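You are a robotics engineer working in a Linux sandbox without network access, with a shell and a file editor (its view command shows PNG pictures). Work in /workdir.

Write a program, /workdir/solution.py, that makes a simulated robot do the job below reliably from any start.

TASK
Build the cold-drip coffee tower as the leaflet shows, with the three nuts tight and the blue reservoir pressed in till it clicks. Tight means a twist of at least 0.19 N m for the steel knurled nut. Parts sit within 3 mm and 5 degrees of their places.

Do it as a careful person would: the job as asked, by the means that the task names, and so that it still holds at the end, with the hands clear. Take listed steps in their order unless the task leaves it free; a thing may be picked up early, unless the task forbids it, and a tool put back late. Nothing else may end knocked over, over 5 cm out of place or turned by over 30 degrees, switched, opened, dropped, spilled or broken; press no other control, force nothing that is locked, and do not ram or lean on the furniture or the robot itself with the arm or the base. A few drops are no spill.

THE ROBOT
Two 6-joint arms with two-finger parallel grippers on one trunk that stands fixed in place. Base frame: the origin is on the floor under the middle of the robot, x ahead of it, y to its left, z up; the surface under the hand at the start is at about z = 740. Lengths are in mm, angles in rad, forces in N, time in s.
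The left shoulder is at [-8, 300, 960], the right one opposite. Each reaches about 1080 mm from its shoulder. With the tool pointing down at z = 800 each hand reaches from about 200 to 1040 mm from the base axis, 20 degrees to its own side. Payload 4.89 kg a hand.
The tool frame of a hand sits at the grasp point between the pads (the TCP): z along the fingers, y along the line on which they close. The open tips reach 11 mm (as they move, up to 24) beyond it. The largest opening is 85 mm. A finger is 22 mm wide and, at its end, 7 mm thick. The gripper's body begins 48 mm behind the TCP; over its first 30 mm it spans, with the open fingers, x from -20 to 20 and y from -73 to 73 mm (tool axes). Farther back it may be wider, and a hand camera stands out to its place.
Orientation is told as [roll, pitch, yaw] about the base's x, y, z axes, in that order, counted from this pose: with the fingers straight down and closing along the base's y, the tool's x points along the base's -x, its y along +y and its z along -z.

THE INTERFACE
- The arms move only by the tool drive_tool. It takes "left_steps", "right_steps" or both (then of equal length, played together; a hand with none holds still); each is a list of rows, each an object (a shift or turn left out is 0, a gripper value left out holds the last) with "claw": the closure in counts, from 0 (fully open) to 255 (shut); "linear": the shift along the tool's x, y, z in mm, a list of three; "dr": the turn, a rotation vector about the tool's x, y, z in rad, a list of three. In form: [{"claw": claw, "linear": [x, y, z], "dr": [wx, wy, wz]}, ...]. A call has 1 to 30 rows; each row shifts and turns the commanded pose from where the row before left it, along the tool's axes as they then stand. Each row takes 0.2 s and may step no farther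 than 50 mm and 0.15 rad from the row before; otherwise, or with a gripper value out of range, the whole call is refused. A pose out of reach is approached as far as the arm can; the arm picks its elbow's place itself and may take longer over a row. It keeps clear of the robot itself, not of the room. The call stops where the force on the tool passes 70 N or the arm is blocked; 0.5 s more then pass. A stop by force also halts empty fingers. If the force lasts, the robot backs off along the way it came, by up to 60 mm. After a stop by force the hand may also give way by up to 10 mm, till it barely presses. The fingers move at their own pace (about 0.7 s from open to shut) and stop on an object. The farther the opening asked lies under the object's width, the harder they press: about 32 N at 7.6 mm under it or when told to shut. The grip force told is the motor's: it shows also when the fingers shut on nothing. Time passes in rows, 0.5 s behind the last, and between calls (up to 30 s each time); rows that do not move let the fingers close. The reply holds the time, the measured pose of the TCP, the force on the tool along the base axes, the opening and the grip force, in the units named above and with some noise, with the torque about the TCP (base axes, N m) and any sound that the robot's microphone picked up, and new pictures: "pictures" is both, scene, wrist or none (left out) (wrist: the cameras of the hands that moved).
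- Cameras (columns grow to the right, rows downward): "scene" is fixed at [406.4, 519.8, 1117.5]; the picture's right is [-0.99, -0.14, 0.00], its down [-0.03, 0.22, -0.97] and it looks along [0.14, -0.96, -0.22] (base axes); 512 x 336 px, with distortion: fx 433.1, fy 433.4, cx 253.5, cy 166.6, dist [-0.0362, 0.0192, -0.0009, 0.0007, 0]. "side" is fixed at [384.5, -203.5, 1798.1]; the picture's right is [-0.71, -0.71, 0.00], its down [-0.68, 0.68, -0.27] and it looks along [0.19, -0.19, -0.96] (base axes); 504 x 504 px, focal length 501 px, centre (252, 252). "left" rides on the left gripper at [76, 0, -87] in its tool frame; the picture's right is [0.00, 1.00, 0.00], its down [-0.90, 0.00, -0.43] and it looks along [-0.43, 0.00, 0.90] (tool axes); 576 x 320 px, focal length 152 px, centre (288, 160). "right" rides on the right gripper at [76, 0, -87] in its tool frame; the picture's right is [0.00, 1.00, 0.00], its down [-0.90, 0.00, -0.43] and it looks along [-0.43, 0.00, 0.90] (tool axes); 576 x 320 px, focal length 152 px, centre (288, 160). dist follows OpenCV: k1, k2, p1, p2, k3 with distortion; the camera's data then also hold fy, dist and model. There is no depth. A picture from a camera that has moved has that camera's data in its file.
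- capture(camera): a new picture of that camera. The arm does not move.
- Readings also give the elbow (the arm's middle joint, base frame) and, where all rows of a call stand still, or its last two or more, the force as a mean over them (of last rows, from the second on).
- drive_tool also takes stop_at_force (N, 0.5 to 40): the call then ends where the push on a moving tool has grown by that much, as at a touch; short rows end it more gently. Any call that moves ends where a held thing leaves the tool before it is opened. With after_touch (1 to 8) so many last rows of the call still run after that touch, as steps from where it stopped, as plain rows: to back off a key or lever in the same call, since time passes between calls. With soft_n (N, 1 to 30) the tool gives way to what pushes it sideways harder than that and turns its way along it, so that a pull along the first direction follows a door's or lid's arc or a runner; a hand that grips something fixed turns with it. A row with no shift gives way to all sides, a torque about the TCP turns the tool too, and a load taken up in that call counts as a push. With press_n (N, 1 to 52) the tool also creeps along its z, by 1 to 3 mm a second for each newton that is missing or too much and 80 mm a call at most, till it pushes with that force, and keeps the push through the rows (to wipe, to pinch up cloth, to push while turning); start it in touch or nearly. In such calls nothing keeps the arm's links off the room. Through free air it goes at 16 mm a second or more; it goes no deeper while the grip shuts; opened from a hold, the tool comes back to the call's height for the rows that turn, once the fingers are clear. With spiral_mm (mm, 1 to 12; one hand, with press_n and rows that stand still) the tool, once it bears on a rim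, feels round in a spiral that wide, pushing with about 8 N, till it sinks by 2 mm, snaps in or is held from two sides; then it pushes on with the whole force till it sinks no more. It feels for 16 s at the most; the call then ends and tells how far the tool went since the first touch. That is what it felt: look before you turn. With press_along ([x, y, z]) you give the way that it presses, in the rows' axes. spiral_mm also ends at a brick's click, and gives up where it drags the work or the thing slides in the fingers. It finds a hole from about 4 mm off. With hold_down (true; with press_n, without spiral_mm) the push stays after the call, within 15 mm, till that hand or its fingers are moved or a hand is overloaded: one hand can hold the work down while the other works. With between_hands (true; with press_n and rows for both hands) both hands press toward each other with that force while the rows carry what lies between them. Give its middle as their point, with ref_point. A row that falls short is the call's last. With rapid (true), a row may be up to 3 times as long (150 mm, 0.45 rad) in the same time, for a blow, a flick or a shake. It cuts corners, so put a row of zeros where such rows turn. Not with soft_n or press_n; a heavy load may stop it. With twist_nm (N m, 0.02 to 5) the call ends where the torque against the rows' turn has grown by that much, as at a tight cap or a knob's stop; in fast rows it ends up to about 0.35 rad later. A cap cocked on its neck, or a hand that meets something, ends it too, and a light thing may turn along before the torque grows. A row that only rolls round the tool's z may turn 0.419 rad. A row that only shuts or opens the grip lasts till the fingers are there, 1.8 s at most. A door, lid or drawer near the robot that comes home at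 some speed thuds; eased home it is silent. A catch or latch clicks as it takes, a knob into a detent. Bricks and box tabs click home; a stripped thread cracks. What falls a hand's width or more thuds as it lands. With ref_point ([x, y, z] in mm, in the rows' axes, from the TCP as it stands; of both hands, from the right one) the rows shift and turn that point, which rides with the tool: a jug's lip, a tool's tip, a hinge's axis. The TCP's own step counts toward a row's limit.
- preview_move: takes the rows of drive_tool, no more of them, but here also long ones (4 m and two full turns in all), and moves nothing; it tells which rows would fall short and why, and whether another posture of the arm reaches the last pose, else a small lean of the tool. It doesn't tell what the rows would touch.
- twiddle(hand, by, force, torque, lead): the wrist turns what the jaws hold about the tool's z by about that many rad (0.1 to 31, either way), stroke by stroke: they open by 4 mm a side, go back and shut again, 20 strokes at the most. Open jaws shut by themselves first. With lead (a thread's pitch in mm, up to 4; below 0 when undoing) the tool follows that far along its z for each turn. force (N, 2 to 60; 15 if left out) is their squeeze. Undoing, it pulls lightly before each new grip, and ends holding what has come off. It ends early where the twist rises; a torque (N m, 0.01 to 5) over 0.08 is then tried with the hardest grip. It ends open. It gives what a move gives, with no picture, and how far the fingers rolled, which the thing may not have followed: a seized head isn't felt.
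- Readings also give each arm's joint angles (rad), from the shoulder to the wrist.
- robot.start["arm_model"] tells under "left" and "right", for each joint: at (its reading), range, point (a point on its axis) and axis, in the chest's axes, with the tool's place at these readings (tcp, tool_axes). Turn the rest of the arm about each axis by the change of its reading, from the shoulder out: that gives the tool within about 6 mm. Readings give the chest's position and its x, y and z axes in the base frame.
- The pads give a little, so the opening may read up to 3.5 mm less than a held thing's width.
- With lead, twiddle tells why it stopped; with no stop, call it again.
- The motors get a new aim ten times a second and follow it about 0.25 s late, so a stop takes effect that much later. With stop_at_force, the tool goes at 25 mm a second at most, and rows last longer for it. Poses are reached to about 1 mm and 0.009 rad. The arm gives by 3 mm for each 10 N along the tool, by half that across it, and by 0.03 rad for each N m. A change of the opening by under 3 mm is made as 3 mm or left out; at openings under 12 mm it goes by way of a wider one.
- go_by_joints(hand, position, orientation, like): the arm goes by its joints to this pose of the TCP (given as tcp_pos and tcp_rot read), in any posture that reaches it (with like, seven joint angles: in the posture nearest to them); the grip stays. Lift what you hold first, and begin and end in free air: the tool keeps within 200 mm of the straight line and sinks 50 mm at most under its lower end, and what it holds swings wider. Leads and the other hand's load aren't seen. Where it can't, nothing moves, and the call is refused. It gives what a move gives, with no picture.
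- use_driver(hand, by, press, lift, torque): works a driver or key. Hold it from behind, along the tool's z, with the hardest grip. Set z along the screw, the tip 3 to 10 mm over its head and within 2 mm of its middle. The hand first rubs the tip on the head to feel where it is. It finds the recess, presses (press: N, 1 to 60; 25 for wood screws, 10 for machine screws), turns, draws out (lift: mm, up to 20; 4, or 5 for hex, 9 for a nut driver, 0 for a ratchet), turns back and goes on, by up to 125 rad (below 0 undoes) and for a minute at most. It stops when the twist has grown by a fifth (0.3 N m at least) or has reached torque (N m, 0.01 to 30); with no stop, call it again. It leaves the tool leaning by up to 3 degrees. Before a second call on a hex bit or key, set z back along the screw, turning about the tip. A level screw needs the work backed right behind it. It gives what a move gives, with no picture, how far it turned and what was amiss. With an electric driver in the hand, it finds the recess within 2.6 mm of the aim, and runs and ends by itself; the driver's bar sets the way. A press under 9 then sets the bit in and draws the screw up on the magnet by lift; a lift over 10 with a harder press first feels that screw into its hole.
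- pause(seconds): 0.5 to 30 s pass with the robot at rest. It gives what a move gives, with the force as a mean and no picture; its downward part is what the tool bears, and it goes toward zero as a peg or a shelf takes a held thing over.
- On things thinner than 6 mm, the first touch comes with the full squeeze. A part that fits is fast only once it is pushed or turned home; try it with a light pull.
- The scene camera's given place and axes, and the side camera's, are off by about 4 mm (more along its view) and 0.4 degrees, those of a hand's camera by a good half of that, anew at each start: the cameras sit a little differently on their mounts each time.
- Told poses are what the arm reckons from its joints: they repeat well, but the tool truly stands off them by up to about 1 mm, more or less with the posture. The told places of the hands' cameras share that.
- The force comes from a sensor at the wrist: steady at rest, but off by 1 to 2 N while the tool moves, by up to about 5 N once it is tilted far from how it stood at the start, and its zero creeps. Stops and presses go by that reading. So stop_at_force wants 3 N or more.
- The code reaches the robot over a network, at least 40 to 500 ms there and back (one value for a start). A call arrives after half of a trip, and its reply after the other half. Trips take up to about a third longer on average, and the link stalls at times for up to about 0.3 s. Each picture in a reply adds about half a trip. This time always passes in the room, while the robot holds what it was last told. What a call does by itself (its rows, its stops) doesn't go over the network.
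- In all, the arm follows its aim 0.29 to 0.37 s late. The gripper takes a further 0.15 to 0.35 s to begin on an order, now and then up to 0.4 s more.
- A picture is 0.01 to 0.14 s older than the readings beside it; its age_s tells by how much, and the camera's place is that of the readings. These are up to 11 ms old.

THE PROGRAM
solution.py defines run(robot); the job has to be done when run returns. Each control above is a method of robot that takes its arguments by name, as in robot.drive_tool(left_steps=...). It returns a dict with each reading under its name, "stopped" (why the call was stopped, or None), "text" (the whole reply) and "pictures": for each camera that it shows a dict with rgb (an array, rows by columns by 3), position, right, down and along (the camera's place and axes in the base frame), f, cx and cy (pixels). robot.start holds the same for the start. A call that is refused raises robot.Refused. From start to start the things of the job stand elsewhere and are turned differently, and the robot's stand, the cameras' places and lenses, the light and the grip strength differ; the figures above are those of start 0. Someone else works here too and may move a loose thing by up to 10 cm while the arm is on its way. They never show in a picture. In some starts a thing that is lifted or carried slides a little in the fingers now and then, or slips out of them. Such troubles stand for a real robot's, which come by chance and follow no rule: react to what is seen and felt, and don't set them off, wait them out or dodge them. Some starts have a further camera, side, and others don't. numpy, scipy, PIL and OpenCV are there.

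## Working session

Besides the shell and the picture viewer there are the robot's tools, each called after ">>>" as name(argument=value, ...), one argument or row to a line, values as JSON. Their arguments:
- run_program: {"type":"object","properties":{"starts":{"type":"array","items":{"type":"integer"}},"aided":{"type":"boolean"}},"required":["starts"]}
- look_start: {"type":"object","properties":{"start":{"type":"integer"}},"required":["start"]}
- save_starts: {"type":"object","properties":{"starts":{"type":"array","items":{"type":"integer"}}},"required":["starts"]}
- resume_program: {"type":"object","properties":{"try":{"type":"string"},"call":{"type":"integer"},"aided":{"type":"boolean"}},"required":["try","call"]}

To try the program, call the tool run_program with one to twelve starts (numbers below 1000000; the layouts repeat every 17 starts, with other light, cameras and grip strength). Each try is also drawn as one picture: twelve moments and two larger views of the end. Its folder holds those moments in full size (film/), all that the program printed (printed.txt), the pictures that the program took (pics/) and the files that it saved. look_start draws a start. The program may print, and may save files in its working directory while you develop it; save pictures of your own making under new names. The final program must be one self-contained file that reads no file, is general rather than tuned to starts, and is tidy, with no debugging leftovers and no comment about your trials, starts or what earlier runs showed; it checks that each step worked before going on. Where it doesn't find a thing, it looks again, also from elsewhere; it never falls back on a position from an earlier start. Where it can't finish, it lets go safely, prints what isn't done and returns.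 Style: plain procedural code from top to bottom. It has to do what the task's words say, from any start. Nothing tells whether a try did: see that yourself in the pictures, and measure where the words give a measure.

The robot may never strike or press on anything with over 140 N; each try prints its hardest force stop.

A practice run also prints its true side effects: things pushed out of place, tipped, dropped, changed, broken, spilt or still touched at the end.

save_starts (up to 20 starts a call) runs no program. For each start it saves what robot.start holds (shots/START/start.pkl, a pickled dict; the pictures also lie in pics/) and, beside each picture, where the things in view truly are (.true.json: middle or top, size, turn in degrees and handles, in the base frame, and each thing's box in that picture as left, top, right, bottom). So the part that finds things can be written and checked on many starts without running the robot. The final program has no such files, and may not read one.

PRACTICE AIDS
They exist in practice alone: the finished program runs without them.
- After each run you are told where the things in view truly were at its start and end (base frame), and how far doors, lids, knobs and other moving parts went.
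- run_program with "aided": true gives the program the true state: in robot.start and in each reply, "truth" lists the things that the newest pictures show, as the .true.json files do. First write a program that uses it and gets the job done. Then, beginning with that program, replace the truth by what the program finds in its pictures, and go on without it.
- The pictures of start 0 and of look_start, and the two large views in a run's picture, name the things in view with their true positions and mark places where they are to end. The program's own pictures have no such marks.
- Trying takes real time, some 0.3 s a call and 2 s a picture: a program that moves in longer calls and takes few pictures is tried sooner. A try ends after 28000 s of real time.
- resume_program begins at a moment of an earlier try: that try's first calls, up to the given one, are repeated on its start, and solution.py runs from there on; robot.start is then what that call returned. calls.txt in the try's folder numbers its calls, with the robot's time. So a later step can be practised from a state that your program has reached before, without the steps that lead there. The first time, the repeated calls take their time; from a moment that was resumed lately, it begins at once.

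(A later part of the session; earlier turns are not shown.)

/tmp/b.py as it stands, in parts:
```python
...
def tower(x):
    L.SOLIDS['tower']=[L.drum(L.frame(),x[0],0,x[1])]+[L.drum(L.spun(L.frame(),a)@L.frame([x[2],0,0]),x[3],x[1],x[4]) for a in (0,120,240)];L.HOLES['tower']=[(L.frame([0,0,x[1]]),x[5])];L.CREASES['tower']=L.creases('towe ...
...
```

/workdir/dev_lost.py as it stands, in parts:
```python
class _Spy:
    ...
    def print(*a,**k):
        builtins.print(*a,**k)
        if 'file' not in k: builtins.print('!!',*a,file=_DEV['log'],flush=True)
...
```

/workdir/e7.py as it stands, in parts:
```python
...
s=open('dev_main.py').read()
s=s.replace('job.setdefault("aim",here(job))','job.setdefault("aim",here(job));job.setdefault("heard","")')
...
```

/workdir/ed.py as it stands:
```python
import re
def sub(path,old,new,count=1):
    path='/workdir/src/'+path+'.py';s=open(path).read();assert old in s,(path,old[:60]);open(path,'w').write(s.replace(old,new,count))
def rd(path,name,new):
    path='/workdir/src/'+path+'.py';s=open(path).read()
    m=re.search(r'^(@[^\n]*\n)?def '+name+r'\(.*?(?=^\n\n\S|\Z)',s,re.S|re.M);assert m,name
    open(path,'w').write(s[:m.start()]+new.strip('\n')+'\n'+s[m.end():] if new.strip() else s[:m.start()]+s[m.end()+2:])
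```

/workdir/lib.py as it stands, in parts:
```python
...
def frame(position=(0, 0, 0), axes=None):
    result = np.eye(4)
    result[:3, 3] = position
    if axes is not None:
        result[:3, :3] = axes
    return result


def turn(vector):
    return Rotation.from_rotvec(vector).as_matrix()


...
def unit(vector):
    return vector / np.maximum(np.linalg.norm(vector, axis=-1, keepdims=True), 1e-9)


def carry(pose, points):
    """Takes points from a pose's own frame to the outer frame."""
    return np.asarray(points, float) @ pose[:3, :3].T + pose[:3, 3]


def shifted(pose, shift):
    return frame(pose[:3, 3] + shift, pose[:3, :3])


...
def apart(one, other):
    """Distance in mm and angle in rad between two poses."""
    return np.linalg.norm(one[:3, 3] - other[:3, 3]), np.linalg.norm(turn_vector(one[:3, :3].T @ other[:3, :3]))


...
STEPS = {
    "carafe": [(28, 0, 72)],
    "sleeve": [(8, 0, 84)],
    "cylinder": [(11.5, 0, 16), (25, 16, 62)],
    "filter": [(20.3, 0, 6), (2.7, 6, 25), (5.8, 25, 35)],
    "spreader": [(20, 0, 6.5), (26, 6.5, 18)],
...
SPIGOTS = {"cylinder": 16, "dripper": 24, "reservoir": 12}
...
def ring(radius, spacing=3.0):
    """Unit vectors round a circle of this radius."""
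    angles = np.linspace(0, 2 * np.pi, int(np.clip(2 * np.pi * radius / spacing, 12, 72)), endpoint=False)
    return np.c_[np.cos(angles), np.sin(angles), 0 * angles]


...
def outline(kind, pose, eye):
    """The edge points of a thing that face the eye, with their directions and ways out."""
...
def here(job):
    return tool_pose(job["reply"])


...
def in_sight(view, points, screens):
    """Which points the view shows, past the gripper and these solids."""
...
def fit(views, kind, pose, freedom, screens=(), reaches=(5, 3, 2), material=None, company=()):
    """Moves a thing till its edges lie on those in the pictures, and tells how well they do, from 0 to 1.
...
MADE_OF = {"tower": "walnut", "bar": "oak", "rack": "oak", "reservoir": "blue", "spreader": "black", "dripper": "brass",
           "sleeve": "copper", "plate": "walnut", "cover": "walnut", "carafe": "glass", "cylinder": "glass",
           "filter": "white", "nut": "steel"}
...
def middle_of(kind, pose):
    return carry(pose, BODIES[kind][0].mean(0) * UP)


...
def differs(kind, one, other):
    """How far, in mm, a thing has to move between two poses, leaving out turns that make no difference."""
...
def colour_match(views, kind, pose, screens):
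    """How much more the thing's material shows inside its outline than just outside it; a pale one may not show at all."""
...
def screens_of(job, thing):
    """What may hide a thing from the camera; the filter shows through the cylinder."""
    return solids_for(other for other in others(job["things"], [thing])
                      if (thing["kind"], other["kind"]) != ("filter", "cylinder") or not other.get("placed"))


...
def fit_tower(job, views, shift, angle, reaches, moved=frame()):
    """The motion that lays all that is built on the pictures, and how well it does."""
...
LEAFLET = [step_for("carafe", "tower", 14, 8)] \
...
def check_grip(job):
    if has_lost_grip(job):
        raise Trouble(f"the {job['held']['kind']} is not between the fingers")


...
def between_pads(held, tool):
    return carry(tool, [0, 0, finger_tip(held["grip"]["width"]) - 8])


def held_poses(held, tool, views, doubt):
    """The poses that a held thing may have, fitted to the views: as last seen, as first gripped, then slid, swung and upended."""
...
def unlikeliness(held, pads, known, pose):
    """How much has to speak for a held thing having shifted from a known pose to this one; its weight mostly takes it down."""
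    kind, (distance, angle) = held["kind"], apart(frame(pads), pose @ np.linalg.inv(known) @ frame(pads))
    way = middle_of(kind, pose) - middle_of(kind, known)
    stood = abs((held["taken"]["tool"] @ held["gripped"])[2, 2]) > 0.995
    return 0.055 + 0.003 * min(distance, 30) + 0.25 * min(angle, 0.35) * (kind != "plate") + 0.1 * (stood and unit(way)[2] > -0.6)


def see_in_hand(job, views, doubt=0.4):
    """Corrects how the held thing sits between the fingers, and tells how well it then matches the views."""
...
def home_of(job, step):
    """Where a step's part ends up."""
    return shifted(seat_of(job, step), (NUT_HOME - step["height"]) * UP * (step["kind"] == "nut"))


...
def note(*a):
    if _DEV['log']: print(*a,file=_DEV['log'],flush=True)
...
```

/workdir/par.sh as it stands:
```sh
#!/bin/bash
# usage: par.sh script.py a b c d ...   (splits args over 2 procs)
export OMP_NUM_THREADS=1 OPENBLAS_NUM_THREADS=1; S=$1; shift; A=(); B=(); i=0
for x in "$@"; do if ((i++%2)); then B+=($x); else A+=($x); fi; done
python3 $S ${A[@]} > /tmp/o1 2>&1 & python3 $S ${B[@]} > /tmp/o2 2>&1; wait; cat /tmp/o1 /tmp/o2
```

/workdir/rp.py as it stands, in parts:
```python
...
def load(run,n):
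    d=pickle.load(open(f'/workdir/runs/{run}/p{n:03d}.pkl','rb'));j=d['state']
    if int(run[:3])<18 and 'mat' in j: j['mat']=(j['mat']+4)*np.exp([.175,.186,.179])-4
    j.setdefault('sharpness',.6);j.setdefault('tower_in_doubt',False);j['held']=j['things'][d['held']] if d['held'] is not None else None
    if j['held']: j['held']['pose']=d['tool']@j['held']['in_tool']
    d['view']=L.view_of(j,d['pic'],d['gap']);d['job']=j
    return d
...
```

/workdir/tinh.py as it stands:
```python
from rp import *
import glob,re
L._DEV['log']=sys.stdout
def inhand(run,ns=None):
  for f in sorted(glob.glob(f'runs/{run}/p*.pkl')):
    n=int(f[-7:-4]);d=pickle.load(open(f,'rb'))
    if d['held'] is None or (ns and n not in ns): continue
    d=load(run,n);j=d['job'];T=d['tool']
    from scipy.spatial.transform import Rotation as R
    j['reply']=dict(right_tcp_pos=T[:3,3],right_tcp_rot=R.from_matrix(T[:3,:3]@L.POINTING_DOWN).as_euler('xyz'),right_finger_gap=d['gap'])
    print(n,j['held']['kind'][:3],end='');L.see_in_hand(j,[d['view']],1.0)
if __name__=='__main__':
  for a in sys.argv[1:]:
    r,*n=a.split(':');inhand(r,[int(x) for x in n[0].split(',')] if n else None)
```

```bash
cd /workdir && cat > tih4.py <<'E'
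import pickle,glob,numpy as np,collections
D=[c for f in sorted(glob.glob('data/ih_*.pkl')) for c in pickle.load(open(f,'rb'))]
PALE=('carafe','cylinder','filter','nut')
def rule(c,uniq=False,wb=0,wc=.3,base=.55,slack=.05,k0=30,wu=1):
    F=c[-1];s,cm,n,nu,area,mat,un,dist,ang,wz,err=F.T
    if c[2] not in PALE: s=s+wc*cm
    if uniq: n=nu
    ev=n*(s-base*s.max())/(n[0]+k0)-wu*un
    if c[2] not in PALE:
        share=mat/(area+30);ev=ev-wb*np.maximum(share.max()-share-slack,0)
    return np.argmax(ev),ev
def table(show=False,**k):
    R=collections.defaultdict(lambda:[0,0])
    for c in D:
        i,ev=rule(c,**k);err=c[-1][:,-1];bad=err[i]>(3.0 if c[2]!='sleeve' else 5)
        for key in ((c[4],c[2]),(c[4],'all')): R[key][0]+=bad;R[key][1]+=1
        if show and bad and c[4] in show: print(c[:5],i,err[i].round(1),'best',err.min().round(1),np.round(c[-1][[0,i,np.argmin(err)]][:,:7],2).tolist())
    return R
def line(**k):
    R=table(**k);print(k,' '.join(f"{t}:{R[t,'all'][0]}/{R[t,'all'][1]}" for t in ('real','REALSLID','down','far','side','swing')))
if __name__=='__main__':
    line();line(uniq=True)
    for wb in (.5,1,2): line(uniq=True,wb=wb);line(uniq=False,wb=wb)
    line(uniq=True,wb=1,k0=20);line(uniq=True,wb=1,k0=10);line(uniq=True,wb=1,wc=0);line(uniq=True,wb=1,wc=.6);line(uniq=True,wb=1,base=.4);line(uniq=True,wb=1,base=.7);line(uniq=True,wb=1,slack=0);line(uniq=True,wb=1,wu=.7)
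    R=table(uniq=True,wb=1,show=('real','REALSLID'))
    for k in sorted({c[2] for c in D}): print(k,' '.join(f"{t}:{R[t,k][0]}/{R[t,k][1]}" for t in ('real','REALSLID','down','far','side','swing')))
E
python tih4.py
```

```text
{} real:32/1061 REALSLID:3/24 down:116/1061 far:68/432 side:456/1061 swing:242/1061
{'uniq': True} real:27/1061 REALSLID:5/24 down:126/1061 far:56/432 side:448/1061 swing:239/1061
{'uniq': True, 'wb': 0.5} real:20/1061 REALSLID:5/24 down:119/1061 far:51/432 side:452/1061 swing:256/1061
{'uniq': False, 'wb': 0.5} real:31/1061 REALSLID:3/24 down:112/1061 far:62/432 side:458/1061 swing:268/1061
{'uniq': True, 'wb': 1} real:21/1061 REALSLID:5/24 down:116/1061 far:48/432 side:454/1061 swing:278/1061
{'uniq': False, 'wb': 1} real:31/1061 REALSLID:3/24 down:109/1061 far:61/432 side:467/1061 swing:285/1061
{'uniq': True, 'wb': 2} real:27/1061 REALSLID:6/24 down:114/1061 far:48/432 side:475/1061 swing:289/1061
{'uniq': False, 'wb': 2} real:34/1061 REALSLID:4/24 down:104/1061 far:61/432 side:486/1061 swing:293/1061
{'uniq': True, 'wb': 1, 'k0': 20} real:21/1061 REALSLID:4/24 down:100/1061 far:45/432 side:406/1061 swing:254/1061
{'uniq': True, 'wb': 1, 'k0': 10} real:24/1061 REALSLID:4/24 down:88/1061 far:48/432 side:357/1061 swing:226/1061
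{'uniq': True, 'wb': 1, 'wc': 0} real:15/1061 REALSLID:7/24 down:116/1061 far:55/432 side:468/1061 swing:284/1061
{'uniq': True, 'wb': 1, 'wc': 0.6} real:26/1061 REALSLID:5/24 down:119/1061 far:46/432 side:458/1061 swing:274/1061
{'uniq': True, 'wb': 1, 'base': 0.4} real:25/1061 REALSLID:3/24 down:104/1061 far:42/432 side:474/1061 swing:289/1061
{'uniq': True, 'wb': 1, 'base': 0.7} real:13/1061 REALSLID:6/24 down:111/1061 far:54/432 side:453/1061 swing:272/1061
{'uniq': True, 'wb': 1, 'slack': 0} real:23/1061 REALSLID:6/24 down:117/1061 far:56/432 side:464/1061 swing:285/1061
{'uniq': True, 'wb': 1, 'wu': 0.7} real:27/1061 REALSLID:4/24 down:80/1061 far:44/432 side:345/1061 swing:222/1061
('018_start15', 146, 'reservoir', 56, 'real') 47 5.0 best 0.0 [[0.49, 0.41, 72.0, 62.0, 6216.0, 3116.91, 0.0], [0.6, 0.39, 80.0, 69.0, 6255.0, 3110.87, 0.08], [0.49, 0.41, 72.0, 62.0, 6216.0, 3116.91, 0.0]]
('018_start26', 98, 'plate', -30, 'REALSLID') 3 6.7 best 0.0 [[0.51, 0.13, 85.0, 76.0, 3188.0, 2358.38, 0.0], [0.66, 0.05, 85.0, 75.0, 3076.0, 2296.24, 0.07], [0.51, -0.09, 99.0, 83.0, 3073.0, 2309.32, 0.06]]
('018_start6', 141, 'reservoir', 70, 'real') 39 3.4 best 0.0 [[0.46, 0.68, 80.0, 73.0, 6419.0, 5759.65, 0.0], [0.51, 0.72, 85.0, 79.0, 6333.0, 5745.99, 0.07], [0.46, 0.68, 80.0, 73.0, 6419.0, 5759.65, 0.0]]
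('019_start2', 95, 'sleeve', 0, 'real') 3 5.2 best 0.0 [[0.44, 0.84, 53.0, 44.0, 1121.0, 732.65, 0.0], [0.47, 0.87, 55.0, 42.0, 1017.0, 732.6, 0.07], [0.44, 0.84, 53.0, 44.0, 1121.0, 732.65, 0.0]]
('019_start2', 189, 'reservoir', 90, 'real') 5 10.4 best 0.0 [[0.14, 0.72, 106.0, 95.0, 5829.0, 4456.98, 0.0], [0.34, 0.87, 121.0, 109.0, 5464.0, 4462.89, 0.09], [0.14, 0.72, 106.0, 95.0, 5829.0, 4456.98, 0.0]]
('019_start2', 190, 'reservoir', 90, 'real') 5 11.2 best 0.0 [[0.2, 0.48, 105.0, 93.0, 5778.0, 4413.5, 0.0], [0.4, 0.86, 121.0, 109.0, 5409.0, 4502.84, 0.09], [0.2, 0.48, 105.0, 93.0, 5778.0, 4413.5, 0.0]]
('019_start28', 147, 'reservoir', 38, 'real') 40 9.3 best 0.0 [[0.52, 0.88, 40.0, 37.0, 8735.0, 8341.91, 0.0], [0.52, 0.88, 125.0, 97.0, 8706.0, 8341.3, 0.11], [0.52, 0.88, 40.0, 37.0, 8735.0, 8341.91, 0.0]]
('019_start8', 58, 'cylinder', 0, 'REALSLID') 0 6.4 best 0.0 [[0.27, 0.62, 57.0, 52.0, 4440.0, 2781.42, 0.0], [0.27, 0.62, 57.0, 52.0, 4440.0, 2781.42, 0.0], [0.37, 0.74, 62.0, 57.0, 4079.0, 2781.62, 0.08]]
('020_start51', 91, 'reservoir', 70, 'real') 4 5.0 best 0.0 [[0.63, 0.81, 78.0, 65.0, 6043.0, 4821.61, 0.0], [0.66, 0.83, 85.0, 78.0, 5933.0, 4820.44, 0.07], [0.63, 0.81, 78.0, 65.0, 6043.0, 4821.61, 0.0]]
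('020_start53', 149, 'reservoir', 38, 'real') 6 14.1 best 0.0 [[0.77, 0.86, 34.0, 29.0, 8063.0, 7677.51, 0.0], [0.67, 0.8, 149.0, 97.0, 7115.0, 5620.88, 0.1], [0.77, 0.86, 34.0, 29.0, 8063.0, 7677.51, 0.0]]
('020_start53', 150, 'reservoir', 38, 'real') 6 14.0 best 0.0 [[0.77, 0.86, 34.0, 28.0, 8066.0, 7639.69, 0.0], [0.65, 0.79, 153.0, 97.0, 7095.0, 5584.9, 0.1], [0.77, 0.86, 34.0, 28.0, 8066.0, 7639.69, 0.0]]
('020_start58', 69, 'sleeve', 0, 'real') 4 7.1 best 0.0 [[0.64, 0.85, 52.0, 42.0, 1143.0, 774.85, 0.0], [0.73, 0.88, 55.0, 41.0, 1008.0, 773.06, 0.08], [0.64, 0.85, 52.0, 42.0, 1143.0, 774.85, 0.0]]
('020_start58', 70, 'sleeve', 0, 'real') 4 7.8 best 0.0 [[0.63, 0.8, 52.0, 40.0, 1108.0, 690.32, 0.0], [0.73, 0.87, 57.0, 43.0, 984.0, 689.14, 0.08], [0.63, 0.8, 52.0, 40.0, 1108.0, 690.32, 0.0]]
('020_start64', 19, 'carafe', 0, 'real') 6 12.2 best 0.0 [[0.58, 0.27, 64.0, 57.0, 7100.0, 1693.19, 0.0], [0.65, 0.36, 83.0, 74.0, 6040.0, 1702.28, 0.09], [0.58, 0.27, 64.0, 57.0, 7100.0, 1693.19, 0.0]]
('021_start39', 211, 'reservoir', 46, 'real') 30 4.5 best 0.0 [[0.33, 0.83, 38.0, 37.0, 7827.0, 6748.66, 0.0], [0.6, 0.81, 40.0, 36.0, 7627.0, 6748.62, 0.08], [0.33, 0.83, 38.0, 37.0, 7827.0, 6748.66, 0.0]]
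('021_start39', 212, 'reservoir', 46, 'real') 47 3.7 best 0.0 [[0.4, 0.83, 35.0, 32.0, 7746.0, 6792.93, 0.0], [0.71, 0.83, 39.0, 37.0, 7612.0, 6792.88, 0.07], [0.4, 0.83, 35.0, 32.0, 7746.0, 6792.93, 0.0]]
('021_start39', 213, 'reservoir', 46, 'real') 47 3.7 best 0.0 [[0.42, 0.89, 36.0, 33.0, 7783.0, 7311.25, 0.0], [0.71, 0.89, 39.0, 37.0, 7611.0, 7309.33, 0.07], [0.42, 0.89, 36.0, 33.0, 7783.0, 7311.25, 0.0]]
('021_start56', 169, 'reservoir', 130, 'real') 26 3.3 best 0.0 [[0.62, 0.8, 75.0, 65.0, 5955.0, 5249.56, 0.0], [0.63, 0.82, 131.0, 85.0, 5953.0, 5259.41, 0.07], [0.62, 0.8, 75.0, 65.0, 5955.0, 5249.56, 0.0]]
('021_start56', 197, 'reservoir', 38, 'real') 4 7.7 best 0.0 [[0.44, 0.46, 34.0, 31.0, 8238.0, 6447.55, 0.0], [0.71, 0.8, 87.0, 71.0, 7735.0, 6580.17, 0.08], [0.44, 0.46, 34.0, 31.0, 8238.0, 6447.55, 0.0]]
('021_start56', 198, 'reservoir', 38, 'real') 4 7.5 best 0.0 [[0.44, 0.45, 34.0, 30.0, 8238.0, 6767.05, 0.0], [0.63, 0.9, 79.0, 63.0, 7996.0, 6943.48, 0.08], [0.44, 0.45, 34.0, 30.0, 8238.0, 6767.05, 0.0]]
('021_start71', 95, 'reservoir', 46, 'real') 40 3.0 best 0.0 [[0.54, 0.82, 34.0, 33.0, 6588.0, 5894.58, 0.0], [0.73, 0.84, 38.0, 36.0, 6618.0, 5894.6, 0.07], [0.54, 0.82, 34.0, 33.0, 6588.0, 5894.58, 0.0]]
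('021_start73', 12, 'carafe', 0, 'REALSLID') 0 38.8 best 0.0 [[0.32, 0.04, 64.0, 57.0, 7242.0, 3191.39, 0.0], [0.32, 0.04, 64.0, 57.0, 7242.0, 3191.39, 0.0], [0.45, 0.65, 108.0, 85.0, 4411.0, 3147.71, 0.15]]
('021_start73', 178, 'reservoir', 38, 'real') 42 9.0 best 0.0 [[0.69, 0.76, 35.0, 32.0, 8083.0, 7525.7, 0.0], [0.6, 0.72, 124.0, 97.0, 8154.0, 7569.61, 0.11], [0.69, 0.76, 35.0, 32.0, 8083.0, 7525.7, 0.0]]
('021_start73', 179, 'reservoir', 38, 'real') 6 14.7 best 0.0 [[0.72, 0.85, 34.0, 31.0, 8085.0, 7627.85, 0.0], [0.67, 0.8, 147.0, 97.0, 7123.0, 5567.03, 0.1], [0.72, 0.85, 34.0, 31.0, 8085.0, 7627.85, 0.0]]
('021_start75', 48, 'plate', -15, 'REALSLID') 0 6.5 best 0.0 [[0.76, 0.61, 112.0, 96.0, 3321.0, 2519.74, 0.0], [0.76, 0.61, 112.0, 96.0, 3321.0, 2519.74, 0.0], [0.46, 0.56, 112.0, 101.0, 3519.0, 2521.67, 0.17]]
('021_start75', 49, 'plate', -15, 'REALSLID') 0 5.5 best 0.0 [[0.73, 0.61, 112.0, 93.0, 3334.0, 2443.34, 0.0], [0.73, 0.61, 112.0, 93.0, 3334.0, 2443.34, 0.0], [0.43, 0.55, 112.0, 100.0, 3498.0, 2443.75, 0.17]]
carafe real:1/83 REALSLID:1/2 down:44/83 far:19/83 side:53/83 swing:41/83
cover real:0/75 REALSLID:0/0 down:1/75 far:0/0 side:22/75 swing:12/75
cylinder real:0/85 REALSLID:1/6 down:0/85 far:3/85 side:40/85 swing:45/85
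dripper real:0/79 REALSLID:0/0 down:2/79 far:0/0 side:39/79 swing:9/79
filter real:0/91 REALSLID:0/0 down:27/91 far:0/0 side:26/91 swing:44/91
nut real:0/120 REALSLID:0/0 down:1/120 far:0/0 side:63/120 swing:4/120
plate real:0/153 REALSLID:3/9 down:10/153 far:0/0 side:22/153 swing:12/153
reservoir real:17/110 REALSLID:0/0 down:27/110 far:24/110 side:26/110 swing:19/110
sleeve real:3/154 REALSLID:0/4 down:3/154 far:2/154 side:109/154 swing:88/154
spreader real:0/111 REALSLID:0/3 down:1/111 far:0/0 side:54/111 swing:4/111
```

```bash
cd /workdir && cat > tih5.py <<'E'
import pickle,glob,numpy as np,collections,sys
D=[c for f in sorted(glob.glob('data/ih_*.pkl')) for c in pickle.load(open(f,'rb'))]
skip={('019_start2',189),('019_start2',190),('021_start56',197),('021_start56',198),('021_start39',211),('021_start39',212),('021_start39',213),('021_start75',48),('021_start75',49),('018_start15',146)}
D=[c for c in D if c[:2] not in skip]
PALE=('carafe','cylinder','filter','nut');GLASS=('carafe','cylinder')
M=max(len(c[-1]) for c in D);X=np.zeros((len(D),M,11));V=np.zeros((len(D),M),bool)
for i,c in enumerate(D): X[i,:len(c[-1])]=c[-1];V[i,:len(c[-1])]=1
s,cm,n,nu,area,mat,un,dist,ang,wz,err=np.moveaxis(X,2,0)
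kind=np.array([c[2] for c in D]);tag=np.array([c[4] for c in D]);pale=np.isin(kind,PALE)[:,None];glass=np.isin(kind,GLASS)[:,None];plate=(kind=='plate')[:,None]
W={'real':1,'REALSLID':1,'down':.05,'far':.1,'side':.015,'swing':.02};w=np.array([W[t] for t in tag]);tol=np.where(kind=='sleeve',4.5,2.7)
later=np.arange(M)>1
def evid(p):
    sc=s+np.where(pale,0,p['wc'])*cm+glass*p['wg']*cm
    best=np.where(V,sc,-9).max(1,keepdims=True)
    N=nu if p['uniq'] else n
    ev=N/(p['mix']*N[:,:1]+(1-p['mix'])*N+p['k0'])*(sc-p['base']*best)
    tot=mat.max(1,keepdims=True);iou=mat/(area+tot-mat+30)
    ev=ev+np.where(pale,p['wip'],p['wi'])*iou
    pen=p['c0']+p['c1']*np.minimum(dist,30)+p['c2']*np.minimum(ang,.35)*~plate+p['c3']*(wz>-.6)*(ang<.05)
    ev=ev-later*pen-.02*(np.arange(M)==1)
    return np.where(V,ev,-9)
def cost(p,show=False):
    i=evid(p).argmax(1);e=err[np.arange(len(D)),i];bad=e>tol
    if show:
        print({k:round(v,3) for k,v in p.items()});print('  ',' '.join(f"{t}:{bad[tag==t].sum()}/{(tag==t).sum()}" for t in W))
        print('  ',[(D[j][0][2:],D[j][1],kind[j][:3],round(e[j])) for j in np.nonzero(bad&(w==1))[0]])
        print('  ',' | '.join(k[:3]+' '+'/'.join(str(bad[(tag==t)&(kind==k)].sum()) for t in ('down','far','side','swing')) for k in sorted(set(kind))))
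    return (w*bad*(1+np.minimum(e,20)/10)).sum()
P0=dict(wc=.3,wg=0,uniq=0,mix=1,k0=30,base=.55,wi=0,wip=0,c0=.055,c1=.003,c2=.25,c3=.1)
if __name__=='__main__':
  print(cost(P0,1))
  rng=np.random.default_rng(int(sys.argv[1]));sd=dict(wc=.1,wg=.05,mix=.2,k0=6,base=.1,wi=.15,c0=.01,c1=.0007,c2=.05,c3=.02)
  for fixed in ({'uniq':0},{'uniq':0,'mix':0},{'uniq':1}):
    p=dict(P0,wi=.5,**fixed);c=cost(p)
    for it in range(1500):
        q=dict(p)
        for k in rng.choice(list(sd),3):
            if k not in fixed: q[k]=max(q[k]+rng.normal()*sd[k],0)
        q['mix']=min(q['mix'],1);cq=cost(q)
        if cq<=c+.05: p,c=q,cq
    print(round(c,1));cost(p,1)
E
time ./par.sh tih5.py 1 2
```

```text
/workdir/tih5.py:16: RuntimeWarning: invalid value encountered in divide
  ev=N/(p['mix']*N[:,:1]+(1-p['mix'])*N+p['k0'])*(sc-p['base']*best)
{'wc': 0.3, 'wg': 0, 'uniq': 0, 'mix': 1, 'k0': 30, 'base': 0.55, 'wi': 0, 'wip': 0, 'c0': 0.055, 'c1': 0.003, 'c2': 0.25, 'c3': 0.1}
   real:29/1053 REALSLID:1/22 down:114/1053 far:61/424 side:587/1053 swing:190/1053
   [('8_start15', 48, 'cyl', 3), ('8_start26', 98, 'pla', 6), ('9_start28', 94, 'res', 28), ('9_start28', 95, 'res', 28), ('9_start28', 96, 'res', 28), ('9_start28', 146, 'res', 13), ('9_start28', 147, 'res', 13), ('9_start7', 21, 'car', 13), ('0_start53', 16, 'car', 5), ('0_start53', 139, 'dri', 3), ('0_start53', 148, 'res', 13), ('0_start53', 149, 'res', 14), ('0_start53', 150, 'res', 14), ('0_start58', 70, 'sle', 8), ('0_start64', 19, 'car', 12), ('1_start56', 80, 'cyl', 3), ('1_start56', 169, 'res', 3), ('1_start56', 177, 'res', 44), ('1_start56', 178, 'res', 44), ('1_start56', 196, 'res', 13), ('1_start70', 175, 'res', 38), ('1_start70', 176, 'res', 38), ('1_start71', 95, 'res', 3), ('1_start73', 149, 'res', 4), ('1_start73',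 158, 'res', 45), ('1_start73', 159, 'res', 38), ('1_start73', 177, 'res', 8), ('1_start73', 178, 'res', 15), ('1_start73', 179, 'res', 15), ('1_start81', 123, 'pla', 3)]
   car 46/25/65/34 | cov 1/0/16/11 | cyl 0/2/59/48 | dri 2/0/45/10 | fil 14/0/70/8 | nut 0/0/63/8 | pla 13/0/36/12 | res 32/31/60/19 | sle 4/3/134/39 | spr 2/0/39/1
111.01497784941994
41.6
{'wc': 0.229, 'wg': 0.195, 'uniq': 0, 'mix': 0.339, 'k0': 22.327, 'base': 0.542, 'wi': 0.459, 'wip': 0, 'c0': 0.063, 'c1': 0.005, 'c2': 0.387, 'c3': 0.026}
   real:4/1053 REALSLID:1/22 down:121/1053 far:57/424 side:233/1053 swing:268/1053
   [('8_start15', 48, 'cyl', 3), ('8_start26', 98, 'pla', 7), ('0_start58', 70, 'sle', 8), ('1_start71', 95, 'res', 3), ('1_start81', 123, 'pla', 3)]
   car 50/36/20/36 | cov 1/0/11/22 | cyl 0/5/10/50 | dri 2/0/31/13 | fil 22/0/12/38 | nut 0/0/13/13 | pla 20/0/16/12 | res 20/14/30/14 | sle 4/2/74/66 | spr 2/0/16/4
39.6
{'wc': 0.319, 'wg': 0.086, 'uniq': 0, 'mix': 0, 'k0': 10.807, 'base': 0.872, 'wi': 0.081, 'wip': 0, 'c0': 0.07, 'c1': 0.002, 'c2': 0.279, 'c3': 0.035}
   real:4/1053 REALSLID:2/22 down:107/1053 far:60/424 side:209/1053 swing:197/1053
   [('8_start15', 48, 'cyl', 3), ('8_start26', 98, 'pla', 7), ('8_start26', 99, 'pla', 8), ('0_start53', 16, 'car', 5), ('0_start58', 70, 'sle', 8), ('1_start71', 95, 'res', 3)]
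   car 54/42/19/36 | cov 1/0/8/12 | cyl 0/2/10/45 | dri 2/0/23/7 | fil 11/0/20/23 | nut 0/0/10/3 | pla 12/0/16/15 | res 21/15/24/13 | sle 4/1/67/42 | spr 2/0/12/1
37.9
{'wc': 0.172, 'wg': 0.038, 'uniq': 1, 'mix': 0.184, 'k0': 17.062, 'base': 0.358, 'wi': 0.263, 'wip': 0, 'c0': 0.071, 'c1': 0.002, 'c2': 0.181, 'c3': 0.021}
   real:5/1053 REALSLID:2/22 down:108/1053 far:46/424 side:194/1053 swing:194/1053
   [('8_start15', 48, 'cyl', 3), ('8_start26', 98, 'pla', 7), ('8_start26', 99, 'pla', 8), ('9_start28', 94, 'res', 3), ('0_start53', 16, 'car', 5), ('0_start58', 70, 'sle', 8), ('1_start71', 95, 'res', 3)]
   car 49/29/16/36 | cov 1/0/7/11 | cyl 0/0/10/48 | dri 2/0/24/7 | fil 20/0/16/20 | nut 0/0/11/4 | pla 10/0/14/14 | res 20/14/21/13 | sle 4/3/63/40 | spr 2/0/12/1
/workdir/tih5.py:16: RuntimeWarning: invalid value encountered in divide
  ev=N/(p['mix']*N[:,:1]+(1-p['mix'])*N+p['k0'])*(sc-p['base']*best)
{'wc': 0.3, 'wg': 0, 'uniq': 0, 'mix': 1, 'k0': 30, 'base': 0.55, 'wi': 0, 'wip': 0, 'c0': 0.055, 'c1': 0.003, 'c2': 0.25, 'c3': 0.1}
   real:29/1053 REALSLID:1/22 down:114/1053 far:61/424 side:587/1053 swing:190/1053
   [('8_start15', 48, 'cyl', 3), ('8_start26', 98, 'pla', 6), ('9_start28', 94, 'res', 28), ('9_start28', 95, 'res', 28), ('9_start28', 96, 'res', 28), ('9_start28', 146, 'res', 13), ('9_start28', 147, 'res', 13), ('9_start7', 21, 'car', 13), ('0_start53', 16, 'car', 5), ('0_start53', 139, 'dri', 3), ('0_start53', 148, 'res', 13), ('0_start53', 149, 'res', 14), ('0_start53', 150, 'res', 14), ('0_start58', 70, 'sle', 8), ('0_start64', 19, 'car', 12), ('1_start56', 80, 'cyl', 3), ('1_start56', 169, 'res', 3), ('1_start56', 177, 'res', 44), ('1_start56', 178, 'res', 44), ('1_start56', 196, 'res', 13), ('1_start70', 175, 'res', 38), ('1_start70', 176, 'res', 38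), ('1_start71', 95, 'res', 3), ('1_start73', 149, 'res', 4), ('1_start73', 158, 'res', 45), ('1_start73', 159, 'res', 38), ('1_start73', 177, 'res', 8), ('1_start73', 178, 'res', 15), ('1_start73', 179, 'res', 15), ('1_start81', 123, 'pla', 3)]
   car 46/25/65/34 | cov 1/0/16/11 | cyl 0/2/59/48 | dri 2/0/45/10 | fil 14/0/70/8 | nut 0/0/63/8 | pla 13/0/36/12 | res 32/31/60/19 | sle 4/3/134/39 | spr 2/0/39/1
111.01497784941994
39.8
{'wc': 0.189, 'wg': 0.096, 'uniq': 0, 'mix': 0.097, 'k0': 23.698, 'base': 0.643, 'wi': 0.246, 'wip': 0, 'c0': 0.068, 'c1': 0.002, 'c2': 0.226, 'c3': 0.027}
   real:4/1053 REALSLID:2/22 down:108/1053 far:55/424 side:222/1053 swing:219/1053
   [('8_start15', 48, 'cyl', 3), ('8_start26', 98, 'pla', 7), ('8_start26', 99, 'pla', 8), ('0_start53', 16, 'car', 5), ('0_start58', 70, 'sle', 8), ('1_start71', 95, 'res', 3)]
   car 52/39/20/36 | cov 1/0/9/13 | cyl 0/1/12/49 | dri 2/0/28/9 | fil 16/0/19/23 | nut 0/0/10/6 | pla 10/0/15/15 | res 20/14/26/13 | sle 5/1/71/51 | spr 2/0/12/4
39.3
{'wc': 0.394, 'wg': 0.157, 'uniq': 0, 'mix': 0, 'k0': 5.102, 'base': 0.434, 'wi': 0.089, 'wip': 0, 'c0': 0.069, 'c1': 0.003, 'c2': 0.373, 'c3': 0.038}
   real:4/1053 REALSLID:2/22 down:108/1053 far:58/424 side:208/1053 swing:195/1053
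   [('8_start15', 48, 'cyl', 3), ('8_start26', 98, 'pla', 7), ('8_start26', 99, 'pla', 8), ('0_start53', 16, 'car', 5), ('0_start58', 70, 'sle', 8), ('1_start71', 95, 'res', 3)]
   car 51/40/20/36 | cov 1/0/7/13 | cyl 0/2/9/44 | dri 2/0/24/7 | fil 10/0/18/24 | nut 0/0/10/3 | pla 18/0/15/15 | res 21/15/26/12 | sle 3/1/67/40 | spr 2/0/12/1
37.4
{'wc': 0.243, 'wg': 0.215, 'uniq': 1, 'mix': 0.909, 'k0': 27.732, 'base': 0.752, 'wi': 0.253, 'wip': 0, 'c0': 0.07, 'c1': 0.003, 'c2': 0.246, 'c3': 0.008}
   real:2/1053 REALSLID:2/22 down:130/1053 far:49/424 side:151/1053 swing:261/1053
   [('8_start15', 48, 'cyl', 3), ('8_start26', 98, 'pla', 7), ('8_start26', 99, 'pla', 8), ('1_start71', 95, 'res', 3)]
   car 53/32/9/34 | cov 1/0/5/18 | cyl 0/2/5/49 | dri 2/0/22/14 | fil 30/0/4/39 | nut 0/0/7/12 | pla 14/0/13/13 | res 22/14/18/14 | sle 6/1/56/65 | spr 2/0/12/3
real	1m22.510s
user	2m9.091s
sys	0m32.211s
```

```bash
cd /workdir && cat > e8.py <<'E'
from ed import *
rd('60_act','unlikeliness','''def unlikeliness(kind, pads, known, pose):
    """How much has to speak for a held thing having shifted from a known pose to this one; its weight mostly takes it down."""
    distance, angle = apart(frame(pads), pose @ np.linalg.inv(known) @ frame(pads))
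    sideways = angle < 0.05 and unit(middle_of(kind, pose) - middle_of(kind, known))[2] > -0.6
    return 0.07 + 0.0023 * min(distance, 30) + 0.28 * min(angle, 0.35) * (kind != "plate") + 0.035 * sideways
''')
rd('60_act','see_in_hand','''def see_in_hand(job, views, doubt=0.4):
    """Corrects how the held thing sits between the fingers, and tells how well its edges then match the views."""
    check_grip(job)
    held, tool = job["held"], here(job)
    kind, pads, views = held["kind"], between_pads(held, tool), [dict(view, pose=tool @ job["mount"]) for view in views]
    poses, scores = zip(*held_poses(held, tool, views, doubt))
    by_colour = 0.12 if MADE_OF[kind] == "glass" else 0 if MADE_OF[kind] in PALE else 0.32
    matches = scores + by_colour * np.array([colour_match(views, kind, pose, []) for pose in poses])
    shown = np.array([in_sight(views[-1], outline(kind, pose, views[-1]["pose"][:3, 3])[0], []).sum() for pose in poses])
    evidence = shown / (shown + 10) * (matches - 0.65 * matches.max())
    evidence[1:] -= [0.02] + [min(unlikeliness(kind, pads, known, pose) for known in poses[:2]) for pose in poses[2:]]
    best = np.argmax(evidence)
    note(f"  in hand {scores[0]:.2f}", np.round(poses[0][:3, 3] - (tool @ held["in_tool"])[:3, 3], 1), *[f"-> #{best} +{evidence[best] - evidence[0]:.2f} {np.round(poses[best][:3, 3] - poses[0][:3, 3], 1)} a{apart(poses[best], poses[0])[1]:.2f}"] * int(best > 0))  # dev
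    held["in_tool"] = np.linalg.inv(tool) @ poses[best]
    return scores[best]
''')
E
python e8.py; ./mk dev_main.py; cat > q.py <<'E'
from tih5 import *
cost(dict(wc=.32,wg=.12,uniq=0,mix=0,k0=10,base=.65,wi=0,wip=0,c0=.07,c1=.0023,c2=.28,c3=.035),1)
sh=np.array([c[5] for c in D]);i=evid(dict(wc=.32,wg=.12,uniq=0,mix=0,k0=10,base=.65,wi=0,wip=0,c0=.07,c1=.0023,c2=.28,c3=.035)).argmax(1);r=s[np.arange(len(D)),i]/sh
for k in sorted(set(kind)): print(k,np.percentile(r[(kind==k)&(w==1)],[0,2,5,50]).round(2))
E
python q.py; python tinh.py 021_start39:89,90 020_start39:12,13 021_start73:12 021_start56:176,196,200 016_start12:14 017_start8:47 2>&1 | tail -12
cat > tseat2.py <<'E'
from rp import *
import re,collections
R=collections.defaultdict(list)
for run in sys.argv[1:]:
    txt=open(f'runs/{run}/log.txt').read().split('== step ')[1:]
    for i,t in enumerate(txt):
        m=re.findall(r'  opened[^\n]*\n(?:  feel[^\n]*\n)*  pic (\d+)\n  tower (\S+).*\n  tower.*\n  seen',t)
        st=L.LEAFLET[i];k=st['kind']
        if not m or st['rod'] is not None or k=='plate': continue
        n=int(m[-1][0]);d=load(run,n);job=d['job'];v=d['view'];home=L.home_of(job,st)
        th=dict(kind=k,pose=home,placed=True);S=L.screens_of(job,th);F=np.diag([1,1,1.5,.03,.03,.005])
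        job['things'].append(th);mo,sc=L.fit_tower(job,[v],1.5,.01,(4,3,2));job['things'].pop()
        def rate(g,F):
            p,s=L.fit([v],k,g,F,S,(4,3,2));return s+.5*L.colour_match([v],k,p,S),L.differs(k,p,mo@home),np.degrees(np.arccos(min(p[2,2],1)))
        a=rate(mo@home,F);r=max(L.STEPS[k])[0];z=L.SPIGOTS.get(k,6.5 if k in('spreader','cover') else 0)
        T=[]
        for way in L.ring(0)[::2]:
            piv=L.carry(mo@home,z*L.UP)+r*way;g=L.frame(piv,L.turn(.16*np.cross(L.UP,way)))@L.shifted(mo@home,-piv);T.append(rate(g,np.diag([1.5,1.5,1.5,.05,.05,.005])))
        T=[t for t in T if t[2]>5] or [(0,0,0)];b=max(T)
        R[k].append((run[2:],*a,b[0]-a[0],*b[1:]))
for k,r in R.items():
    A=np.array([x[1:] for x in r]);q=lambda x:np.round(np.percentile(x,[0,50,90,100]),2)
    print(k,len(r),'score',q(A[:,0]),'d',q(A[:,1]),'tilt',q(A[:,2]),'gain',q(A[:,3]))
    print('    worst',[(x[0],*np.round(x[1:],2).tolist()) for x in sorted(r,key=lambda x:-x[4])[:3]])
E
python tseat2.py 021_start{39,56,73,68,69,70,71,75,81,77} 020_start{48,51,53,55,58,60,62,64,67} 019_start{2,7,8,28}
```

```text
{'wc': 0.32, 'wg': 0.12, 'uniq': 0, 'mix': 0, 'k0': 10, 'base': 0.65, 'wi': 0, 'wip': 0, 'c0': 0.07, 'c1': 0.002, 'c2': 0.28, 'c3': 0.035}
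   real:5/1053 REALSLID:2/22 down:116/1053 far:61/424 side:218/1053 swing:186/1053
   [('8_start15', 48, 'cyl', 3), ('8_start26', 98, 'pla', 7), ('8_start26', 99, 'pla', 8), ('9_start28', 147, 'res', 13), ('0_start53', 16, 'car', 5), ('0_start58', 70, 'sle', 8), ('1_start71', 95, 'res', 3)]
   car 54/42/19/35 | cov 1/0/6/11 | cyl 0/2/12/45 | dri 2/0/24/7 | fil 14/0/22/22 | nut 0/0/10/3 | pla 15/0/16/15 | res 24/16/30/11 | sle 4/1/67/36 | spr 2/0/12/1
carafe [0.65 0.65 0.7  0.86]
cover [0.9  0.99 1.03 1.12]
cylinder [0.56 0.66 0.68 0.85]
dripper [0.83 0.9  0.91 1.02]
filter [0.73 0.74 0.78 0.9 ]
nut [0.83 0.84 0.87 1.07]
plate [0.75 0.84 0.84 0.95]
reservoir [0.74 0.77 0.83 1.01]
sleeve [0.84 0.96 1.01 1.23]
spreader [0.77 0.79 0.81 1.07]
    r,*n=a.split(':');inhand(r,[int(x) for x in n[0].split(',')] if n else None)
                      ~~~~~~^^^^^^^^^^^^^^^^^^^^^^^^^^^^^^^^^^^^^^^^^^^^^^^^^^^^
  File "/workdir/tinh.py", line 11, in inhand
    print(n,j['held']['kind'][:3],end='');L.see_in_hand(j,[d['view']],1.0)
                                          ~~~~~~~~~~~~~^^^^^^^^^^^^^^^^^^^
  File "/workdir/lib.py", line 1775, in see_in_hand
    poses, scores = zip(*held_poses(held, tool, views, doubt))
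                    ~~~^^^^^^^^^^^^^^^^^^^^^^^^^^^^^^^^^^^^^^^
  File "/workdir/lib.py", line 1750, in held_poses
    yield fitted(tool @ held["gripped"], 0.6 * doubt, swing * doubt, (3, 2, 2))
                        ~~~~^^^^^^^^^^^
KeyError: 'gripped'
carafe 22 score [0.88 0.99 1.06 1.07] d [0.35 0.77 1.36 1.73] tilt [0.18 0.7  1.3  1.83] gain [-0.26 -0.21 -0.18 -0.17]
    worst [('9_start7', 1.01, 0.41, 0.35, -0.17, 9.01, 6.22), ('0_start55', 1.06, 0.77, 0.52, -0.18, 9.02, 5.74), ('0_start60', 0.96, 0.76, 0.69, -0.18, 10.12, 8.12)]
cylinder 23 score [0.65 0.81 0.93 0.99] d [0.25 0.77 1.19 1.34] tilt [0.12 0.46 0.83 1.11] gain [-0.19 -0.09 -0.01  0.1 ]
    worst [('9_start8', 0.67, 0.77, 0.69, 0.1, 6.2, 8.35), ('1_start56', 0.65, 1.2, 0.84, 0.05, 7.72, 10.68), ('9_start28', 0.72, 0.92, 0.15, -0.01, 8.76, 12.47)]
filter 23 score [0.58 0.67 0.77 0.81] d [0.43 0.86 1.55 2.1 ] tilt [0.12 0.5  1.03 1.22] gain [-0.07 -0.02  0.02  0.03]
    worst [('0_start58', 0.72, 1.31, 1.22, 0.03, 6.84, 8.05), ('9_start8', 0.64, 0.94, 0.58, 0.03, 7.24, 8.06), ('0_start64', 0.72, 1.8, 0.12, 0.02, 7.42, 7.51)]
spreader 23 score [0.93 1.16 1.21 1.24] d [0.3  0.94 1.74 2.14] tilt [0.05 0.47 0.91 1.41] gain [-0.18 -0.1  -0.06  0.23]
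    worst [('1_start39', 0.93, 2.14, 1.35, 0.23, 4.79, 9.77), ('1_start75', 1.2, 0.87, 0.46, -0.05, 3.1, 5.42), ('9_start2', 1.03, 1.76, 0.67, -0.06, 3.36, 7.53)]
dripper 22 score [0.96 1.09 1.12 1.13] d [0.44 0.86 1.22 1.32] tilt [0.22 0.72 1.15 1.29] gain [-0.29 -0.13 -0.07 -0.03]
    worst [('0_start60', 1.06, 0.71, 1.15, -0.03, 3.17, 5.9), ('0_start48', 1.03, 1.32, 1.15, -0.06, 2.92, 5.43), ('1_start77', 1.12, 0.65, 0.89, -0.06, 4.01, 5.91)]
reservoir 22 score [0.92 1.06 1.18 1.21] d [0.45 1.25 1.83 2.  ] tilt [0.15 0.43 0.94 1.25] gain [-0.52 -0.23 -0.14 -0.08]
    worst [('9_start28', 0.92, 1.22, 0.32, -0.08, 12.07, 10.7), ('0_start48', 0.98, 0.69, 0.36, -0.09, 12.9, 10.54), ('1_start70', 0.98, 1.75, 0.91, -0.14, 7.35, 6.63)]
cover 22 score [1.   1.09 1.14 1.17] d [0.68 1.18 1.55 1.67] tilt [0.14 0.91 1.34 1.83] gain [-0.19 -0.11 -0.08 -0.02]
    worst [('1_start56', 1.02, 1.56, 1.27, -0.02, 3.32, 5.45), ('1_start70', 1.02, 1.09, 1.83, -0.04, 4.48, 7.29), ('1_start81', 1.04, 0.81, 1.03, -0.08, 4.0, 7.38)]
```

```bash
cd /workdir && cat > q.py <<'E'
from tih5 import *
for b,k0 in((.75,10),(.85,10),(.85,5),(.65,5)): print(cost(dict(wc=.32,wg=.12,uniq=0,mix=0,k0=k0,base=b,wi=0,wip=0,c0=.07,c1=.0023,c2=.28,c3=.035),1))
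E
python q.py | grep -v "^{\|car [0-9]"; python tinh.py 021_start39:89,90 020_start39:12,13 021_start73:12 021_start56:176,196,200 019_start28:147 2>&1 | tail -12
```

```text
   real:5/1053 REALSLID:2/22 down:115/1053 far:61/424 side:217/1053 swing:188/1053
   [('8_start15', 48, 'cyl', 3), ('8_start26', 98, 'pla', 7), ('8_start26', 99, 'pla', 8), ('9_start28', 147, 'res', 13), ('0_start53', 16, 'car', 5), ('0_start58', 70, 'sle', 8), ('1_start71', 95, 'res', 3)]
42.91078956163588
   real:5/1053 REALSLID:2/22 down:117/1053 far:61/424 side:215/1053 swing:190/1053
   [('8_start15', 48, 'cyl', 3), ('8_start26', 98, 'pla', 7), ('8_start26', 99, 'pla', 8), ('9_start28', 147, 'res', 13), ('0_start53', 16, 'car', 5), ('0_start58', 70, 'sle', 8), ('1_start71', 95, 'res', 3)]
43.12485854302312
   real:9/1053 REALSLID:2/22 down:111/1053 far:61/424 side:205/1053 swing:180/1053
   [('8_start15', 48, 'cyl', 3), ('8_start26', 98, 'pla', 7), ('8_start26', 99, 'pla', 8), ('8_start7', 49, 'cyl', 3), ('9_start2', 95, 'sle', 5), ('9_start7', 54, 'cyl', 3), ('0_start53', 16, 'car', 5), ('0_start58', 70, 'sle', 8), ('0_start64', 55, 'cyl', 3), ('1_start71', 47, 'cyl', 3), ('1_start71', 95, 'res', 3)]
46.370406717402396
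   real:11/1053 REALSLID:2/22 down:110/1053 far:60/424 side:206/1053 swing:181/1053
   [('8_start15', 48, 'cyl', 3), ('8_start26', 98, 'pla', 7), ('8_start26', 99, 'pla', 8), ('8_start7', 49, 'cyl', 3), ('9_start2', 95, 'sle', 5), ('9_start28', 94, 'res', 3), ('9_start28', 147, 'res', 13), ('9_start7', 54, 'cyl', 3), ('0_start53', 16, 'car', 5), ('0_start58', 70, 'sle', 8), ('0_start64', 55, 'cyl', 3), ('1_start71', 47, 'cyl', 3), ('1_start71', 95, 'res', 3)]
49.79796445725174
89 spr  in hand 0.39 [-0.7 -0.  -0.7] -> #6 +0.21 [-5.8 -0.1 -0.2] a0.00
90 spr  in hand 0.43 [-0.   0.   0.1] -> #4 +0.06 [-3.5 -0.1  0. ] a0.00
12 car  in hand 0.23 [0.2 0.  0.2] -> #14 +0.10 [  0.3   0.1 -36.5] a0.00
13 car  in hand 0.20 [0.2 0.  0. ] -> #15 +0.09 [ -0.1  -0.1 -41.3] a0.01
12 car  in hand 0.32 [ 0.3 -0.   0.1] -> #15 +0.04 [  0.4   0.1 -38.8] a0.01
176 res  in hand 0.53 [ 0.4  0.  -0. ] -> #29 +0.02 [-0.3  0.   0.8] a0.03
196 res  in hand 0.73 [-0.   0.1 -0.3]
200 res  in hand 0.14 [0.1 0.1 0.2] -> #4 +0.10 [-0.2 -0.  -9.1] a0.00
147 res  in hand 0.69 [ 0.  0. -0.]
```

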